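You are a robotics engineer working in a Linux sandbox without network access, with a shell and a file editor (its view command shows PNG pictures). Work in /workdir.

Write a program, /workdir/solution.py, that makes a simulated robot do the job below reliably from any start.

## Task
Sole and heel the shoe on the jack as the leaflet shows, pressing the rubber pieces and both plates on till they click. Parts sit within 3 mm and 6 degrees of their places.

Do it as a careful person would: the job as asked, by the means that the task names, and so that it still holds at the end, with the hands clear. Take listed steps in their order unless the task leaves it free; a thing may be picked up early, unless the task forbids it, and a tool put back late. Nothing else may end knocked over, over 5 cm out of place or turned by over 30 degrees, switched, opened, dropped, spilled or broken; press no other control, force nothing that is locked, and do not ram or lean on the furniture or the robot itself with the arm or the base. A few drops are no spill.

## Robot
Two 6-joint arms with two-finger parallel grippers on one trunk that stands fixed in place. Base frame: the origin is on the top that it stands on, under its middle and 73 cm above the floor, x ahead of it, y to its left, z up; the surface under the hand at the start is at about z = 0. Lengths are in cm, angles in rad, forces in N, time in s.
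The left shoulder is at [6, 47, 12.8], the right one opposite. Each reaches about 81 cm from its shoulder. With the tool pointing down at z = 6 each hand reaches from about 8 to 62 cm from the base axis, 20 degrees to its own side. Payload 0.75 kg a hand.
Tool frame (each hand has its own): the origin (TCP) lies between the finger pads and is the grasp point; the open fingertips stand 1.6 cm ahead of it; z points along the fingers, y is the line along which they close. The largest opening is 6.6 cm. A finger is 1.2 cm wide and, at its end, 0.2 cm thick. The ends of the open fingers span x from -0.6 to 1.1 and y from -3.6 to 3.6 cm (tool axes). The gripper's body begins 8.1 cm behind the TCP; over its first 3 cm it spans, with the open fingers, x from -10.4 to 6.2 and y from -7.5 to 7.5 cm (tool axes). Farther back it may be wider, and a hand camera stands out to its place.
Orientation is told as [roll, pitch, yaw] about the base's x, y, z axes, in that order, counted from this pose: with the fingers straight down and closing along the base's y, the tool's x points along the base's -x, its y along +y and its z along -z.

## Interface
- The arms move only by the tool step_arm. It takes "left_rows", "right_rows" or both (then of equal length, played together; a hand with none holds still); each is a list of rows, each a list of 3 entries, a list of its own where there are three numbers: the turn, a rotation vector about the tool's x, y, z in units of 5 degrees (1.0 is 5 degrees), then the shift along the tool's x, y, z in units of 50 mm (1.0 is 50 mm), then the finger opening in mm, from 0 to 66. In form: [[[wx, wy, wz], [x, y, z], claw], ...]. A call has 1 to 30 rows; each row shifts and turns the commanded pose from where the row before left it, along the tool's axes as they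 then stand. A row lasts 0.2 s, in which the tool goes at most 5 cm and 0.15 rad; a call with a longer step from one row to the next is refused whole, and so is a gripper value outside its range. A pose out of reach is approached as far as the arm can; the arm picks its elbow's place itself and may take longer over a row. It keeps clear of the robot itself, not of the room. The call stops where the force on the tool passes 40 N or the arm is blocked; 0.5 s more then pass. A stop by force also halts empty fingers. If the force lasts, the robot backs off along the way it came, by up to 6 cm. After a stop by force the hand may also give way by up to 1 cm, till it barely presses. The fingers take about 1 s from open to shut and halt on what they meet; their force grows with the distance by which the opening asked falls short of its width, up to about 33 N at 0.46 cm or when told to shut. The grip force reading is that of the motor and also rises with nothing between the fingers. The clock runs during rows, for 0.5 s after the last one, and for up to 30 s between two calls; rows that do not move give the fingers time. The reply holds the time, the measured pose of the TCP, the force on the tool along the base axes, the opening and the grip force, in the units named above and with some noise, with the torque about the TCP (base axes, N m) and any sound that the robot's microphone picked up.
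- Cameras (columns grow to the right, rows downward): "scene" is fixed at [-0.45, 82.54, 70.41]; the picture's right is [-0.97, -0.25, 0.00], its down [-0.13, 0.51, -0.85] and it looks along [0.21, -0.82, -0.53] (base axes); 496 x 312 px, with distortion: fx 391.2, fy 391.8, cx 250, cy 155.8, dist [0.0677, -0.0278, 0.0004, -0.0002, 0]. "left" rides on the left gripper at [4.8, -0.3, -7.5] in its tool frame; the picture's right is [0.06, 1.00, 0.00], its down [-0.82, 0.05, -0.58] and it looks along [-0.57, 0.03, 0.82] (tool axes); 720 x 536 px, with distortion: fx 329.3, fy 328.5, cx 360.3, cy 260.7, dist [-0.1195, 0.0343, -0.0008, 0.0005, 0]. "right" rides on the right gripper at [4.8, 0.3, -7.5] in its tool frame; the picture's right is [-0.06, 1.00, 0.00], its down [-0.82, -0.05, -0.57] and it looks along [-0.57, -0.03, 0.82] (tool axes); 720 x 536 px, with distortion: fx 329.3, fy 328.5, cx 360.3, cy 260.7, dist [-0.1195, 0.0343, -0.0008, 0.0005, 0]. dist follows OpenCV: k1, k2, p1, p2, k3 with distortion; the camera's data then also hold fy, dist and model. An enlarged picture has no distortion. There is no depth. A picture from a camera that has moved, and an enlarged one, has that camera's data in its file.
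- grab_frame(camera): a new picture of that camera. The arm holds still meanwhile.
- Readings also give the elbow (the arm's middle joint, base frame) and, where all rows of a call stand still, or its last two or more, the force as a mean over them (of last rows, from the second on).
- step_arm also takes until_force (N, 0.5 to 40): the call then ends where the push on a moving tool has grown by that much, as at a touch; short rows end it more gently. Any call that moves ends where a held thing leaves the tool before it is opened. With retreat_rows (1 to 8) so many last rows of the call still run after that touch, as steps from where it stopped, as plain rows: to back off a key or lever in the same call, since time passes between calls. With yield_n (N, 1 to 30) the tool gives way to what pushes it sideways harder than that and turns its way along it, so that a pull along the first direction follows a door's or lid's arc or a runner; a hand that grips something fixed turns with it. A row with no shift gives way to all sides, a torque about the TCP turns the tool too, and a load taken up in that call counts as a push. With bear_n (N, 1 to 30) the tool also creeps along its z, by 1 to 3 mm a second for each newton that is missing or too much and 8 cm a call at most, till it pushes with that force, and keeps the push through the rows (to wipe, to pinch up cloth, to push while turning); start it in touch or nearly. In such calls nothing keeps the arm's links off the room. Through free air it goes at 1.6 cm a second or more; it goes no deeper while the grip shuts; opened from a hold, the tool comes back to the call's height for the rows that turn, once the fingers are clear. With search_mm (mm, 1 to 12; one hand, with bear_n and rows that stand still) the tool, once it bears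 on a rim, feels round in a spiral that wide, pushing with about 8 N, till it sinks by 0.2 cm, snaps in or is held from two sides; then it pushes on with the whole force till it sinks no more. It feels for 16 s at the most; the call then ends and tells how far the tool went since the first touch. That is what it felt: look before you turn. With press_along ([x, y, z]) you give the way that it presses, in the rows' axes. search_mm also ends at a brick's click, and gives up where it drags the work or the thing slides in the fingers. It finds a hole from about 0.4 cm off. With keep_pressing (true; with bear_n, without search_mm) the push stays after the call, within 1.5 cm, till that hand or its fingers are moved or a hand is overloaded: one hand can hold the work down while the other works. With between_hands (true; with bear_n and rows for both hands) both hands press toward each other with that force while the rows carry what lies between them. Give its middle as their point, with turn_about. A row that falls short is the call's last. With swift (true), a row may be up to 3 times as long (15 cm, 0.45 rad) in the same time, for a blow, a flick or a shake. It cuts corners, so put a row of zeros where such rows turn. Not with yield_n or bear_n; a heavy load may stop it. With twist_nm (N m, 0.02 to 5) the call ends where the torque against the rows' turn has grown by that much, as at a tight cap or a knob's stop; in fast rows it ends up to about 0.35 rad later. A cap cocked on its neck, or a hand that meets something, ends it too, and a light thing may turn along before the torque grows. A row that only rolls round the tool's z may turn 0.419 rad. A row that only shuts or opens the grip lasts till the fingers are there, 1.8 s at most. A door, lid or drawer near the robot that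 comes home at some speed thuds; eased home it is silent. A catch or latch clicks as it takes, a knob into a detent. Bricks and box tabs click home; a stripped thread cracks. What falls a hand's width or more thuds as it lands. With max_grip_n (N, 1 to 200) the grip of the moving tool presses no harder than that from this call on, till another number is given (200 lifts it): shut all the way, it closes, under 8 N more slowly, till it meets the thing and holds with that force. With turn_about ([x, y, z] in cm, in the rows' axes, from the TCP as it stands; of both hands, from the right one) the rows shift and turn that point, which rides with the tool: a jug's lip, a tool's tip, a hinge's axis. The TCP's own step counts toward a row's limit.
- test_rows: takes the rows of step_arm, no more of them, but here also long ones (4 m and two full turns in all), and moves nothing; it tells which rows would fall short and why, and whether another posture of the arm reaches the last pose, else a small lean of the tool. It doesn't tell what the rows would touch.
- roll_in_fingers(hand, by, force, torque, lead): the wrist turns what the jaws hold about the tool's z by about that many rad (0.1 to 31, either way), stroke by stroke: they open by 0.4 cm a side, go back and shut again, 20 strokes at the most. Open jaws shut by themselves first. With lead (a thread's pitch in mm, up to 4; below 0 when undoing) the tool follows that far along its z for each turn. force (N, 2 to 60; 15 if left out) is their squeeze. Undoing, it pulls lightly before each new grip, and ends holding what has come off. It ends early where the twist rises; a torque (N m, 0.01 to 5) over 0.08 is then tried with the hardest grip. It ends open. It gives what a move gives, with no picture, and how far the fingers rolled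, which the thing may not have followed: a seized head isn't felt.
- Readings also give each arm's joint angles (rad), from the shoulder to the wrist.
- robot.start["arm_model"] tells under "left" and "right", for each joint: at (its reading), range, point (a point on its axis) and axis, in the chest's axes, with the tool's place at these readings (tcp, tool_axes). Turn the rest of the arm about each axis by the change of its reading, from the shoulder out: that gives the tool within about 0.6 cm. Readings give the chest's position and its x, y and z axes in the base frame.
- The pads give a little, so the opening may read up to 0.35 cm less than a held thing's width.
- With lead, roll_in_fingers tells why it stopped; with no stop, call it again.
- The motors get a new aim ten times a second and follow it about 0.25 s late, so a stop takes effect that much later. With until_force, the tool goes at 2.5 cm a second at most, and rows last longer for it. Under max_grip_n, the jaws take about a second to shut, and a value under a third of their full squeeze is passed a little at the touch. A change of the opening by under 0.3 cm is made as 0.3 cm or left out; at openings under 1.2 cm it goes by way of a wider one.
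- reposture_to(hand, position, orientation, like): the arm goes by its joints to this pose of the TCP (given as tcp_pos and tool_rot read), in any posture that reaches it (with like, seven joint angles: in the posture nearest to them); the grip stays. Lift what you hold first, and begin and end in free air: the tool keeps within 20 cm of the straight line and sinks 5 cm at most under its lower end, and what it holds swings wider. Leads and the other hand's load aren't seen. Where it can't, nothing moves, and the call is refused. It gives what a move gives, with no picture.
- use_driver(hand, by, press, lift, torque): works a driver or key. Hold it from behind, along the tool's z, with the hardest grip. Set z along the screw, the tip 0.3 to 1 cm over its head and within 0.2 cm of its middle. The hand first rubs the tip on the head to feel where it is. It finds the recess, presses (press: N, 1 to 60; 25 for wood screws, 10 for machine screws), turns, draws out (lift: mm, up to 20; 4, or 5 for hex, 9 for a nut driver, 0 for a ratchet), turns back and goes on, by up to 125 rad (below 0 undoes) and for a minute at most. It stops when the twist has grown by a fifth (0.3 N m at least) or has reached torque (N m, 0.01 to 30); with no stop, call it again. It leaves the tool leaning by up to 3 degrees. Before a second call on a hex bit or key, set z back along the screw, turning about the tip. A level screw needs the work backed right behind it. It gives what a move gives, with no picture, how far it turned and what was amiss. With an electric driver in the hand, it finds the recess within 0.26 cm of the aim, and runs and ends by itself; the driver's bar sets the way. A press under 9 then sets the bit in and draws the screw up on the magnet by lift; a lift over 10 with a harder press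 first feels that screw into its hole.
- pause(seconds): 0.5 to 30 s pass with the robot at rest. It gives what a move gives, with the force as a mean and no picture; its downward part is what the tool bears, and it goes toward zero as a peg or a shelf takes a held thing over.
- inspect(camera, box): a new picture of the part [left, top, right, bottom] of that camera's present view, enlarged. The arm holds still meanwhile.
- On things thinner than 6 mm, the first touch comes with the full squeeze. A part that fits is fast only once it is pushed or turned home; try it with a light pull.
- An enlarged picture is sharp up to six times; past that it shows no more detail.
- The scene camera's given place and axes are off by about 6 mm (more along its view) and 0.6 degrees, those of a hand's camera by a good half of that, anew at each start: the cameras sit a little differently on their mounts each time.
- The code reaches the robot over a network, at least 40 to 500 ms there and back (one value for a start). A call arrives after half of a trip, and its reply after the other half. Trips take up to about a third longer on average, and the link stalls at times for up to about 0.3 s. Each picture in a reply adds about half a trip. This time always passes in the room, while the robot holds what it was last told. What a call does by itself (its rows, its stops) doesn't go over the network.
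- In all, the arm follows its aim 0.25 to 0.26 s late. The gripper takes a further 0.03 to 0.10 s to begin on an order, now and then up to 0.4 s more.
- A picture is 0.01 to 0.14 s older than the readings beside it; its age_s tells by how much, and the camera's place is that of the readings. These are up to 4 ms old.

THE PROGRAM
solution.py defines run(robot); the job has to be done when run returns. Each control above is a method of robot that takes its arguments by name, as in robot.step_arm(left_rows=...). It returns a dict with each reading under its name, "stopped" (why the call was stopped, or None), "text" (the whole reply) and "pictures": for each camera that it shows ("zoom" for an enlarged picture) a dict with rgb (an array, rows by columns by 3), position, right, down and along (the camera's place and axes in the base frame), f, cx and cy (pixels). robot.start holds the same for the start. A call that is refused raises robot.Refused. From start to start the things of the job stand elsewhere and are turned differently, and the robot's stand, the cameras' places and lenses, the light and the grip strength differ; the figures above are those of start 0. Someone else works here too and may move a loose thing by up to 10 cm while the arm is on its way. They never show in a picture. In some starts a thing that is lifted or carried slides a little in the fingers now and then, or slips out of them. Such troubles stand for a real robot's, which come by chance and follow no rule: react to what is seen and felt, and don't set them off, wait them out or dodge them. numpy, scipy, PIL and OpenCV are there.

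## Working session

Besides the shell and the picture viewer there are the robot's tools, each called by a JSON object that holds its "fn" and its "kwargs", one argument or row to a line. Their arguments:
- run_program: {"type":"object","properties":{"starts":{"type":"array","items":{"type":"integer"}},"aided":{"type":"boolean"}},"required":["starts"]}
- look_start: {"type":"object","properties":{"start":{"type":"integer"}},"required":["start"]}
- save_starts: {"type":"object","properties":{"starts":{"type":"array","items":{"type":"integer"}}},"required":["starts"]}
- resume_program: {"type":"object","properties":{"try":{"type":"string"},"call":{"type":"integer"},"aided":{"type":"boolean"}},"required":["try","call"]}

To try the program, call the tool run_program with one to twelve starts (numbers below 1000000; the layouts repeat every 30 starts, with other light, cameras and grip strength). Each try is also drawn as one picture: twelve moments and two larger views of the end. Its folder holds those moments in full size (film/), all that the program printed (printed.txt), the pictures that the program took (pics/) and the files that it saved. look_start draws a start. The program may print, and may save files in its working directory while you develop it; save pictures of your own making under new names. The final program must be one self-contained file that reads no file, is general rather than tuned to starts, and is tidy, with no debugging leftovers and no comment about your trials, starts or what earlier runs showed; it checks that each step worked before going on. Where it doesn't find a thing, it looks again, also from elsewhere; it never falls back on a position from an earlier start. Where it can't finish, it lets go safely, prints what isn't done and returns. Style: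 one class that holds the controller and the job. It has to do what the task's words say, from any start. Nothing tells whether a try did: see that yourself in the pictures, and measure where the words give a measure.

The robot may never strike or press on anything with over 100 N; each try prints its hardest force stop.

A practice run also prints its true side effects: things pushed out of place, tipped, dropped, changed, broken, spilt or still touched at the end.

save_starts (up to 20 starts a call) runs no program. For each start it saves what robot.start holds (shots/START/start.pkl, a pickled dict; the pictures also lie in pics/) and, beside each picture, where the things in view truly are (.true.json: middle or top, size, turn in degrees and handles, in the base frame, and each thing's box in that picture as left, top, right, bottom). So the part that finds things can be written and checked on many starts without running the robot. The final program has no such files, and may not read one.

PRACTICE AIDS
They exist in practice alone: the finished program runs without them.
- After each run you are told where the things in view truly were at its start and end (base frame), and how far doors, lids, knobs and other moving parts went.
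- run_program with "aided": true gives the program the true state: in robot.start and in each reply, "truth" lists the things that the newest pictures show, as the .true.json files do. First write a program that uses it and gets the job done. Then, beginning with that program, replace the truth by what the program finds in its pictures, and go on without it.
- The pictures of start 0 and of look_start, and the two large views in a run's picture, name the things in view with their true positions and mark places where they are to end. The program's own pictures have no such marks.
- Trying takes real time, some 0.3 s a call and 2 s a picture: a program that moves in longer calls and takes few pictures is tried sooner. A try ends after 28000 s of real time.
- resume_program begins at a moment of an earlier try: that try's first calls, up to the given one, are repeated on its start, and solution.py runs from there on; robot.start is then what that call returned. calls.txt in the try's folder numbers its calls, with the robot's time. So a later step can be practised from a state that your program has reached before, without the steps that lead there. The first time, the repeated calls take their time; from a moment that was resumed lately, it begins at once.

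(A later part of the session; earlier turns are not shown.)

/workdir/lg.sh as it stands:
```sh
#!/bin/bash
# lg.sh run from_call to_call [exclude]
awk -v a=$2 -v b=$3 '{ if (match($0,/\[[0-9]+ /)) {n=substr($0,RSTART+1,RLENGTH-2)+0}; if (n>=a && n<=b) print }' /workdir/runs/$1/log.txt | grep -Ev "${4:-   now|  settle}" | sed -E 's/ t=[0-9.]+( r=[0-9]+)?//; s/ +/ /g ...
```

View /workdir/runs/024_start2/film.png

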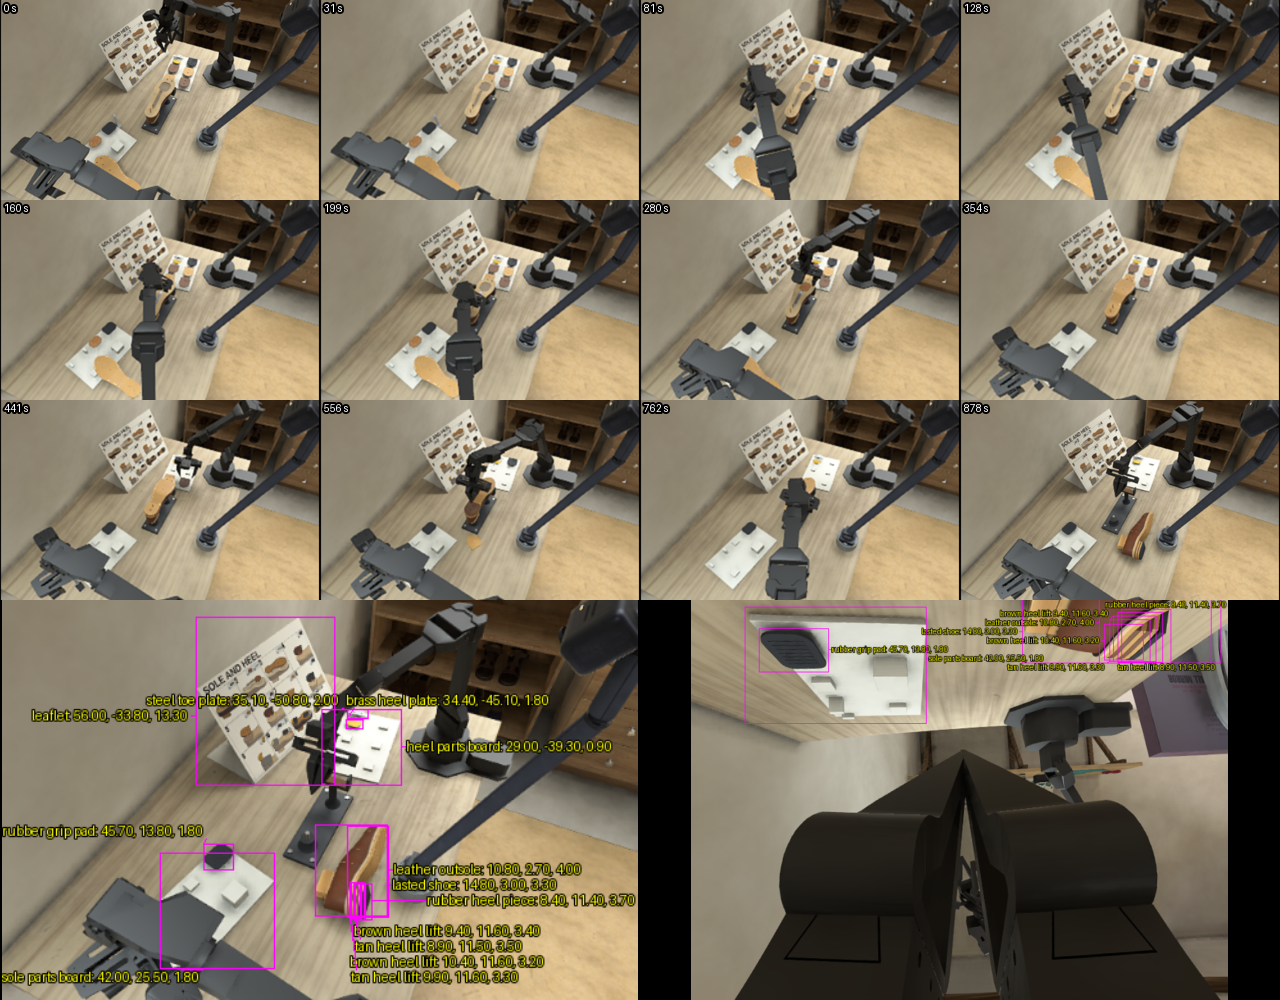

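```bash
cd /workdir && ./lg.sh 024_start2 0 364 "route|   pins sup .00|settle|examine|calibrate|assign|at part|pins sup .00|shoe .* seen .00"
```

```text
[26] leaflet .378 .698 [ 58.93 -33.707 .677] [ -.338 .025 -96.891]
[28] leaflet .299 .641 [ 58.374 -31.769 -.026] [ -.296 1.794 -112.362]
[30] leaflet .620 .716 [ 57.294 -33.834 -.824] [ .004 .154 -99.835]
[44] board .873 [41.84 25.588 -.028]
[44] board .580 [ 29.496 -39.29 -.16 ]
[44] posts [np.float64(.125), np.float64(.490)]
[44] posts [np.float64(.123), np.float64(.136)]
[44] CHECKPOINT 44 steel shank
[44] plan steel shank left cost 1.45 tilt 7 [-.154 -. -.021] w 1.40 
[56] lower [-.002 .004 .003 .025 -.025 -.042] [ 5.2 -6.3 1.3]
[57] gripped 1.28 1.4 [ .002 -.001 . -.008 .002 .011] [ 4.3 -6.2 2.7]
[60] hold 21 sup .90 seen .83 [ .003 .018 -.007 -.055 -. .021]
[60] shoe 21 sup .99 seen .22 [ . -. . -. -.008 .005]
[63] hold 22 sup .84 seen .83 [ .004 -.009 .004 -.004 .018 .04 ]
[63] shoe 22 sup .87 seen .21 [-.001 . . -.015 -.01 -.026]
[65] drop .4 .410
[68] poise left cost .51 [ .375 -. -.927]
[70] seat 23 steel shank sup .87 merit .78 colour .69
[70] shoe 23 sup .95 seen .34 [-. -.001 -.001 -.009 -.006 .015]
[70] lies [-.069 .012 -.009 .047 -.079 .377] astray .68
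[75] comb miss .6 gap .0 [-.008 -.01 .003 -.118 -.076 .024]
[82] comb miss .8 gap .0 [-.007 -.007 -.002 -.117 .013 -.056]
[86] seat 24 steel shank sup .82 merit .73 colour .70
[86] shoe 24 sup .94 seen .28 [ .001 -.001 -.006 -.035 -.02 -.01 ]
[86] lies [-.126 .019 -.001 .03 .194 -.024] astray .63
[86] HALT the steel shank does not sit
[88] poise left cost .45 [ .375 -. -.927]
[90] seat 25 steel shank sup .86 merit .78 colour .74
[90] shoe 25 sup .94 seen .34 [-.001 .001 . -.005 .007 .02 ]
[90] lies [-.051 .013 -.002 .05 -.043 .232] astray .46
[94] comb miss .9 gap .0 [-.003 -.002 . .014 .052 .007]
[99] comb miss 1.0 gap .0 [ .001 .004 -.007 -.098 .041 -.124]
[103] seat 26 steel shank sup .85 merit .71 colour .73
[103] shoe 26 sup .93 seen .27 [ .001 -. -.003 -.04 -.016 -.024]
[103] lies [-.009 -.002 .001 .049 -.071 .421] astray .47
[103] CHECKPOINT 103 cork filler
[103] plan cork filler left cost 1.27 tilt 34 [ .386 -. .382] w 4.79 
[113] lower [ .002 .006 -.003 -.031 .028 -.126] [-9.2 1.8 1.4]
[114] lower [ .003 .001 -.001 -.085 -.072 .021] [-5.1 .9 2.5]
[115] gripped 4.67 4.79 [ . -. . -.008 .002 .01 ] [-5.5 1. 2.4]
[118] hold 30 sup .86 seen .79 [-.003 .024 . .061 .004 . ]
[118] shoe 30 sup .94 seen .36 [.001 .001 .001 .045 .041 .024]
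[121] hold 31 sup .88 seen .81 [ .001 -.003 -.001 -.007 .009 .033]
[121] shoe 31 sup .91 seen .18 [-.001 -. . .005 -.008 .011]
[122] drop .5 .965
[125] poise right cost .44 [ . . -1.]
[128] seat 32 cork filler sup .95 merit .91 colour .88
[128] shoe 32 sup .81 seen .30 [ .001 .001 .001 -.001 .032 -.003]
[128] lies [ .071 -.002 -.003 -.008 .167 .099] astray .35
[133] comb miss .4 gap .0 [-.005 .006 .001 .053 .065 .023]
[139] comb miss .8 gap 4.77 [-.006 -. -.005 .07 -.068 -.124]
[148] comb miss .8 gap .0 [ .001 .006 -. .055 .053 .052]
[154] comb miss .6 gap .0 [-.003 .001 . -.082 .046 -.176]
[158] seat 33 cork filler sup .92 merit .87 colour .86
[158] shoe 33 sup .88 seen .27 [-.001 . .006 .138 .002 .024]
[158] lies [ .019 .001 .002 -.075 .022 -.18 ] astray .25
[158] CHECKPOINT 158 leather outsole
[158] plan leather outsole left cost .11 tilt 0 [-3.633 .284 -1.181] w 5.60 
[168] lower [ .002 .006 .004 -.048 .202 -.191] [-6.8 4.2 3.4]
[169] lower [ .001 .003 .002 -.081 .121 .006] [.7 2.2 2.5]
[170] gripped 5.57 5.604 [-.002 . -.001 .01 -.005 .01 ] [.6 .8 5. ]
[173] hold 37 sup .88 seen .69 [-.003 -.011 -.005 -.032 .004 .006]
[173] shoe 37 sup .84 seen .33 [-. -.003 .005 .017 .014 .005]
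[176] hold 38 sup .87 seen .69 [ . . -. -.003 .001 -. ]
[176] shoe 38 sup .00 seen .00 [-. .002 . .003 . . ]
[178] lower [-.007 -.004 -.003 -.039 -.044 .411] [ 7.4 -16.7 2.3]
[179] hold 39 sup .86 seen .69 [ .001 . . .004 .002 -.001]
[179] thread (0, 0) miss .8 entry 3.08 [-.076 -.018 2.011 -.076 -.012 1.994]
[181] hold 40 sup .84 seen .69 [ . -. . -.001 -.002 .004]
[182] lower [-. .002 .001 -.016 -.042 -.113] [ 7.1 -12.8 2.7]
[187] seat 41 leather outsole sup .75 merit .68 colour .92
[187] shoe 41 sup .00 seen .00 [-. .002 . .003 . . ]
[187] lies [-.002 -.001 .001 -.067 .067 -.042] astray .12
[187] CHECKPOINT 187 brown heel lift
[187] plan brown heel lift right cost .16 tilt 14 [2.571 .065 .219] w 5.94 
[197] lower [ .001 .005 .003 -.058 .034 -.018] [ 1.6 -.6 4.9]
[198] gripped 5.84 5.935 [-.002 -. -. .021 -.003 .02 ] [-.3 -.5 6. ]
[201] hold 45 sup .92 seen .87 [-. -.004 .007 -.117 -.008 .038]
[201] shoe 45 sup .87 seen .39 [ . .002 .001 -.109 .008 -.032]
[201] pins sup .80 seen 1.00 [-. -.002 -.001 .06 -.041 -. ]
[204] hold 46 sup .90 seen .88 [-.001 -. . -.002 .001 .003]
[204] shoe 46 sup .93 seen .08 [-. .002 -.001 .028 .035 .01 ]
[207] lower [-.005 .002 .005 -.054 -.147 .11 ] [-1.1 -1.2 2. ]
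[208] hold 47 sup .87 seen .88 [-.001 -. -. -.001 -.003 . ]
[208] thread (0, 0) miss .5 entry 2.58 [-.041 -.04 1.732 -.041 -.05 1.73 ]
[209] lower [-.002 -.001 .001 -.086 -.137 .092] [-4.5 -9.6 .5]
[214] seat 48 brown heel lift sup .90 merit .74 colour .53
[214] shoe 48 sup .99 seen .06 [-. .002 -.001 .01 .046 -.004]
[214] lies [-. .004 -.002 -.047 .076 -.052] astray .11
[214] CHECKPOINT 214 tan heel lift
[214] plan tan heel lift right cost .19 tilt 14 [2.571 .065 .219] w 5.94 
[223] lower [-.001 -. -.001 .022 .054 .011] [ .9 -1. 5.7]
[224] gripped 5.84 5.935 [ . -.001 .002 .012 .01 .03 ] [-.3 -.9 7.2]
[227] hold 52 sup .92 seen .88 [ .005 -.005 .026 -.119 -.002 .028]
[227] shoe 52 sup .92 seen 1.00 [-. .002 -.001 -.054 .044 -.018]
[227] pins sup .71 seen 1.00 [ . -.002 .001 .044 -.019 -. ]
[230] hold 53 sup .88 seen .88 [ . -. .002 -.009 .003 .007]
[230] shoe 53 sup .85 seen .35 [ . .002 -.001 .01 .04 -.008]
[230] pins sup .00 seen .00 [-. -.002 .001 -. -. . ]
[232] lower [-.01 .008 .001 -.058 -.039 -.262] [-2.4 -4.1 -.4]
[233] hold 54 sup .89 seen .88 [ . -.007 -. -.002 .002 .009]
[233] thread (0, 0) miss .8 entry 2.08 [ .024 -.043 1.674 .024 -.042 1.643]
[234] lower [-.005 .003 -.003 -.113 -.078 -.13 ] [-2.8 -4.9 -.5]
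[239] seat 55 tan heel lift sup .89 merit .85 colour .89
[239] shoe 55 sup .99 seen .20 [-. -. -. -. .001 -.002]
[239] pins sup .00 seen .00 [ . . . -. -. -.]
[239] lies [ .002 .001 -.001 .036 -.004 .023] astray .05
[239] CHECKPOINT 239 brown heel lift
[239] plan brown heel lift right cost .18 tilt 14 [2.571 .065 .219] w 5.94 
[247] lower [ . .004 -.004 -.14 -.096 -.099] [ 1. -.1 4.5]
[248] gripped 5.66 5.935 [-. -.001 .006 .063 -.003 .058] [ 1.4 -1. 2.6]
[251] hold 59 sup .92 seen .91 [ .005 .019 .006 -1.163 .009 .162]
[251] shoe 59 sup .86 seen 1.00 [-.001 -. -.001 .04 -.014 .014]
[251] pins sup .79 seen 1.00 [ .001 . .001 -.047 -.025 -. ]
[254] hold 60 sup .84 seen .92 [ . -.018 . . .005 .01 ]
[254] shoe 60 sup .74 seen .33 [ . . -. -.006 .033 -.01 ]
[254] pins sup .00 seen .00 [-. -. . -. . .]
[258] lower [-.005 -.001 .003 -.049 -.042 -.173] [ 8.8 17.2 2.8]
[259] hold 61 sup .85 seen .94 [-.023 .833 .048 -.195 .255 .478]
[259] thread (0, 0) miss .8 entry 1.58 [ 1.456 -.176 -2.818 .593 -.28 -.873]
[260] lower [-.02 -.006 .004 -.052 -.115 -1.035] [-2.5 -1.8 17.4]
[264] plan brown heel lift left cost .20 tilt 14 [3.102 .091 .219] w 5.94 
[269] plan brown heel lift right cost .27 tilt 14 [2.571 .065 .219] w 5.94 
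[280] lower [-.005 -.001 .001 .068 -.084 -.177] [1.4 1.6 3.5]
[281] lower [-.001 .001 -.002 .02 .033 .06 ] [-.8 -1. 2.7]
[282] gripped 5.82 5.935 [ .005 -. .001 -.035 .05 .033] [-5.8 -6. .7]
[285] hold 67 sup .84 seen .77 [ .001 .007 -.009 .087 .012 .078]
[285] shoe 67 sup .85 seen .62 [-.001 -. . .067 -.11 .011]
[285] pins sup .78 seen 1.00 [ .001 . -. .014 .058 -.001]
[288] hold 68 sup .88 seen .77 [ .005 -.006 .003 .009 -.001 -.016]
[288] shoe 68 sup .00 seen .00 [-. -. -. -. . -.002]
[290] lower [ .004 -.002 . .06 -.021 -.111] [ 7.7 13.7 3.6]
[291] hold 69 sup .87 seen .77 [ .003 .001 .001 .006 . -.005]
[291] thread (0, 0) miss .5 entry 1.58 [.05 .06 1.003 .05 .057 1.009]
[292] lower [-.002 .002 -.003 .029 -.066 -.084] [ 6.3 14.2 2.5]
[297] seat 70 brown heel lift sup .90 merit .82 colour .73
[297] shoe 70 sup .00 seen .00 [-. -. -. -. . -.002]
[297] lies [ .01 -.001 -.004 .062 -.067 .012] astray .11
[297] CHECKPOINT 297 tan heel lift
[297] plan tan heel lift right cost .16 tilt 14 [2.571 .065 .219] w 5.94 
[305] lower [-.001 .002 -.002 .029 -.007 -.072] [ 1.2 -.2 5.5]
[306] gripped 5.74 5.935 [ . -.002 .001 .041 .022 .04 ] [-.3 -.2 3. ]
[309] hold 74 sup .89 seen .72 [-.019 -.002 .044 .689 -.005 .141]
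[309] shoe 74 sup .93 seen .72 [-. -. -.004 .018 -.064 .015]
[309] pins sup .71 seen 1.00 [ . . .004 -.05 .058 -.001]
 [310] step_arm ['heard: thud', 'stopped in row 4 (right hand): the held thing left the tool; the commanded pose is now the measured one']
[310] HALT the tan heel lift has slipped out
[318] on shoe 75 merit .38 colour .07 [ .079 .061 -.464]
[320] plan tan heel lift left cost 1.00 tilt 7 [2.988 .086 .16 ] w 5.94 
[329] lower [ .002 -.002 -.001 .079 .032 -.2 ] [ 1.4 -.8 4.3]
[330] lower [-. -.001 -.001 .089 .008 -.041] [-.5 -.5 6.7]
[331] gripped 5.86 5.935 [-.003 -.001 . -.056 -.094 . ] [ 1.5 -3.1 10.3]
 [333] step_arm ['stopped in row 1 (left hand): the held thing left the tool; the commanded pose is now the measured one']
[333] HALT the tan heel lift has slipped out
[340] plan tan heel lift left cost 1.06 tilt 7 [2.988 .086 .16 ] w 5.94 
[348] lower [ .005 .002 -.005 -.015 .092 -.056] [ .2 -2.8 2.7]
[349] gripped 5.84 5.935 [-. . . .001 -. .04 ] [ 2. -3.4 7. ]
[352] hold 84 sup .79 seen .66 [-.002 .002 -.01 .098 .114 -.071]
[352] shoe 84 sup .84 seen .66 [-.001 -.001 .002 -.056 -.015 -.113]
[352] pins sup .84 seen 1.00 [ .001 .001 -.002 .01 -.009 . ]
[355] hold 85 sup .84 seen .66 [-. .003 .002 .007 .002 -.006]
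[355] shoe 85 sup .00 seen .00 [-. -. -. -. . -.002]
[358] lower [-.005 -. . -.057 .084 .304] [ 1.8 -1.2 7.1]
[359] hold 86 sup .82 seen .65 [ .005 -.006 . .014 -.001 -.021]
[359] thread (0, 0) miss .8 entry 1.08 [ .032 -.01 .101 .032 -.011 .109]
[360] lower [ .005 .001 .002 -.054 .063 .002] [ 5.9 -10.2 .8]
```

```bash
cd /workdir && ./lg.sh 024_start0 40 364 "   pins sup .00|settle|calibrate|assign|at part|pins sup .00|shoe .* seen .00|route . .00" | head -130
```

```text
[40] board .629 [21.657 25.896 -.142]
[40] board .581 [ 28.75 -35.116 -.401]
[40] posts [np.float64(.093), np.float64(.578)]
[40] posts [np.float64(.159), np.float64(.205)]
[40] CHECKPOINT 40 steel shank
[40] plan steel shank left cost .71 tilt 0 [ .01 -. -.028] w 1.40 
[40] route 2 .00
[41] route 2 .00
[43] examine 16 steel shank merit .87 sup .91 seen 1.00 [39.899 5.248 .172] slant 15.5
[43] route 2 .00
[45] examine 17 steel shank merit .84 sup .88 seen 1.00 [39.979 5.223 .21 ] slant 16.0
[45] route 2 .00
[47] examine 18 steel shank merit .84 sup .89 seen 1.00 [39.936 5.21 .118] slant 16.9
[49] lower [-. .007 .005 -.031 .041 -.192] [ 11.5 -14.5 -1. ]
[50] lower [ .006 .008 -.002 -.056 .051 -.182] [-1.1 .7 7.7]
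[51] gripped 1.27 1.4 [-.005 -.005 . .089 -.12 .021] [-1. 1.5 9.3]
[52] route 2 .00
[54] hold 19 sup .92 seen .79 [ .002 -.004 .004 -.044 .019 -.033]
[54] shoe 19 sup .98 seen .26 [ . -. -. -.122 .008 -.05 ]
[57] hold 20 sup .82 seen .78 [-.002 .017 -.005 -.01 -.006 -.018]
[57] shoe 20 sup .92 seen .24 [-.001 -. .001 .043 -.034 .037]
[65] drop .4 1.548
[68] poise left cost .44 [ .375 -. -.927]
[68] route 2 .00
[70] seat 21 steel shank sup .88 merit .78 colour .67
[70] shoe 21 sup .92 seen .35 [ .001 -.001 . .053 .019 .041]
[70] lies [-.006 -.012 -.004 -.07 -.026 -.08 ] astray .12
[76] comb miss 1.0 gap .0 [ .001 -.004 .004 -.032 .047 .09 ]
[85] comb miss 1.0 gap .0 [ .007 .013 -.006 -.2 .019 -.091]
[89] seat 22 steel shank sup .91 merit .78 colour .59
[89] shoe 22 sup .93 seen .30 [ . -.001 -.006 -.095 -.037 -.056]
[89] lies [-.03 -.002 -.001 -.081 .061 -.15 ] astray .29
[89] CHECKPOINT 89 cork filler
[89] plan cork filler left cost 1.33 tilt 34 [-.386 -. .382] w 4.79 
[89] route 4 .00
[91] examine 23 cork filler merit .80 sup .84 seen .97 [27.863 26.306 1.689] slant 3.4
[91] route 2 .00
[93] examine 24 cork filler merit .84 sup .90 seen 1.00 [27.824 26.296 1.621] slant 2.7
[93] route 2 .00
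[95] examine 25 cork filler merit .86 sup .91 seen 1.00 [27.855 26.386 1.712] slant .8
[98] lower [ .002 .003 .003 -.061 .043 .011] [ 1.5 -.8 4.1]
[99] gripped 4.68 4.79 [-.002 .001 -.002 .037 -.053 .062] [ 2.2 -1.7 2.1]
[100] route 2 .00
[102] hold 26 sup .85 seen .79 [-.004 .031 -.003 .034 .016 -.053]
[102] shoe 26 sup .92 seen .37 [ .001 .001 .002 .037 .077 -.013]
[105] hold 27 sup .81 seen .78 [-.004 -.017 -.002 .009 .003 .028]
[105] shoe 27 sup .83 seen .18 [-.002 -. -. .06 -.074 .048]
[113] drop .5 3.894
[116] poise right cost .45 [ . . -1.]
[116] route 2 .00
[117] route 2 .00
[119] seat 28 cork filler sup .89 merit .86 colour .89
[119] shoe 28 sup .79 seen .29 [.002 .002 .001 .019 .035 .031]
[119] lies [-.013 -.002 -.002 -.012 -.18 .407] astray .48
[122] comb miss .7 gap .0 [-.003 .006 .003 -.125 -.046 -.2 ]
[127] comb miss .4 gap .0 [-.008 .002 .003 -.136 -.037 -.115]
[131] seat 29 cork filler sup .97 merit .94 colour .88
[131] shoe 29 sup .90 seen .23 [-.001 -. .003 .057 .028 -.025]
[131] lies [ .009 -.001 . -.037 .008 -.129] astray .16
[131] CHECKPOINT 131 leather outsole
[131] plan leather outsole left cost 1.73 tilt 14 [-6.935 .022 -1.366] w 6.09 ('via', array([10.962, 13.951, 1.423]), True)
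[131] route 2 .00
[132] route 3 .00
[135] examine 30 leather outsole merit .64 sup .66 seen .98 [12.688 15.695 1.526] slant 8.5
[135] route 2 .00
[137] examine 31 leather outsole merit .68 sup .69 seen .98 [12.625 15.663 1.522] slant 8.6
[137] route 3 .00
[139] examine 32 leather outsole merit .88 sup .90 seen 1.00 [12.742 15.678 1.565] slant 8.4
[144] lower [ .009 . .007 -.003 .11 -.334] [-1.6 .6 9.2]
[145] lower [ .009 .001 .009 -.003 .12 -.255] [1.2 2.3 7.3]
[146] gripped 6.03 6.088 [-.002 .001 -.002 .008 -.023 .138] [ 1.2 -4. 6.7]
[149] lower [-.005 .004 -.003 .089 .096 -.08 ] [-1.3 7.1 2.2]
[152] plan leather outsole left cost .02 tilt 0 [-3.633 .284 -1.181] w 5.60 
[152] route 2 .00
[154] examine 33 leather outsole merit .71 sup .85 seen .68 [12.531 12.889 1.575] slant 8.4
[154] route 3 .00
[156] examine 34 leather outsole merit .75 sup .82 seen .74 [12.472 12.92 1.559] slant 8.5
[156] route 2 .00
[158] examine 35 leather outsole merit .84 sup .92 seen .73 [12.548 12.886 1.576] slant 8.4
[161] lower [ .005 .009 -.001 -.069 .011 -.109] [ 2.2 -1.9 3.9]
[162] lower [-.002 .002 -.001 .034 -.029 -.001] [-2.5 6.6 1.7]
[163] gripped 5.55 5.604 [-.002 .002 -.001 -.114 -.056 -.011] [-1.3 6. 3.3]
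[164] route 0 2.00
[164] HALT the left arm has no free way
[165] route 2 .00
[167] lower [-.004 .004 -. .044 -.128 -.009] [ 1.7 -2.1 3. ]
[174] plan leather outsole left cost .21 tilt 0 [-3.633 .284 -1.181] w 5.60 
[174] route 2 .00
[176] examine 36 leather outsole merit .75 sup .86 seen .69 [12.475 12.952 1.556] slant 8.5
[176] route 3 .00
[178] examine 37 leather outsole merit .76 sup .82 seen .74 [12.436 12.948 1.543] slant 8.4
[178] route 2 .00
[180] examine 38 leather outsole merit .83 sup .91 seen .73 [12.471 12.957 1.559] slant 8.4
[182] lower [-.003 -.004 -.006 .088 -.031 -.062] [ 1.4 -2.8 4. ]
[183] gripped 5.56 5.604 [.004 . .002 .031 .071 .01 ] [.3 1.7 7.5]
[184] route 0 2.00
[184] HALT the left arm has no free way
[185] route 2 .00
[187] lower [-.004 -.004 .006 .246 -.096 -.048] [ 1.7 -3.1 3.3]
[194] plan leather outsole left cost .33 tilt 0 [-2.726 .346 -.873] w 5.87 
[194] route 2 .00
[196] examine 39 leather outsole merit .70 sup .83 seen .66 [12.073 12.818 1.543] slant 10.1
[196] route 2 .00
[198] examine 40 leather outsole merit .71 sup .79 seen .69 [12.029 12.855 1.519] slant 10.0
[198] route 2 .00
[200] examine 41 leather outsole merit .82 sup .90 seen .72 [12.089 12.812 1.561] slant 9.9
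[202] lower [-.003 .002 -.003 -.023 -.047 -.15 ] [ 1.2 -3.6 4.6]
[203] lower [-.003 .002 -.003 -.012 -.055 .038] [ .8 -4.1 3.9]
[204] gripped 5.8 5.866 [-. -.003 .002 .034 -.009 .04 ] [-1.8 1.8 5.8]
[205] route 5 1.58
[207] hold 42 sup .82 seen .65 [-.005 .007 .015 -.032 .028 -.048]
[207] shoe 42 sup .77 seen .33 [-. -.003 .008 -.012 .004 -.032]
[210] hold 43 sup .85 seen .65 [ . .003 -.001 -.005 .001 .005]
[210] shoe 43 sup .00 seen .00 [-. .002 -. .003 . . ]
[217] lower [ . . . -.002 .05 -.057] [ 8. -17.1 2.6]
[218] hold 44 sup .76 seen .66 [ .002 .082 -.001 -.024 .005 -.035]
[218] thread (0, 0) miss .9 entry 3.08 [.087 .118 3.08 .078 .113 2.863]
[221] hold 45 sup .85 seen .64 [ . .006 .001 .011 -.005 -.014]
[221] shoe 45 sup .00 seen .00 [-. .002 -. .003 . . ]
[226] lower [ .003 .001 -.001 -.011 -.014 -.222] [ 1.5 -.3 3.2]
[227] hold 46 sup .81 seen .64 [ . .044 -.001 -.007 .006 -.024]
[227] thread (0, 0) miss .6 entry 3.08 [-.06 .082 2.92 -.063 .087 2.807]
[230] hold 47 sup .82 seen .64 [-. .006 .001 -.001 -.002 -.003]
[230] shoe 47 sup .00 seen .00 [-. .002 -. .003 . . ]
[234] lower [ .005 .003 -.003 -.103 -.065 -.356] [ 1.9 -.4 4.7]
[235] hold 48 sup .76 seen .64 [ . .053 -. -.01 . -.024]
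[235] thread (.16, 0) miss .8 entry 3.08 [.126 .175 3.115 .123 .184 2.985]
[238] hold 49 sup .77 seen .64 [ . .009 . .002 -.001 -.01 ]
[238] shoe 49 sup .00 seen .00 [-. .002 -. .003 . . ]
[240] lower [ .003 .002 .002 -.006 -.018 -.294] [ 1.1 -1.1 3.6]
```

```bash
cd /workdir && ls && wc -l src/*.py
```

```text
__pycache__
an10.py
ba0.py
ba1.pkl
ba1.py
ba2.pkl
ba2.py
build.py
cams8.pkl
ck.py
cob.py
dev.py
ed.py
edge.py
err1.py
err2.py
err3.py
fing.py
fits14.pkl
fk.py
hook.py
lay.py
lay2.py
ld.py
lg.sh
mont.py
parts0.py
parts1.pkl
parts1.py
parts2.py
pics
pinfit.py
plot.py
refine.py
resume.txt
runs
shank.pkl
shoeviews.pkl
shots
sole.pkl
solution.py
src
src_v1
src_v2
start0
surv.pkl
sv.py
t.py
t1.py
t2.py
t3.py
t4.py
t5.py
t6.py
tf.py
tf2.py
tf3.py
tp2.py
tplan.py
v
vis.py
   169 src/a_base.py
   228 src/b_shapes.py
   296 src/c_vision.py
   458 src/d_control.py
    91 src/e_job.py
   578 src/e_job2.py
    31 src/x_collect.py
    16 src/x_first.py
    33 src/x_fric.py
    21 src/x_touch.py
  1921 total
```

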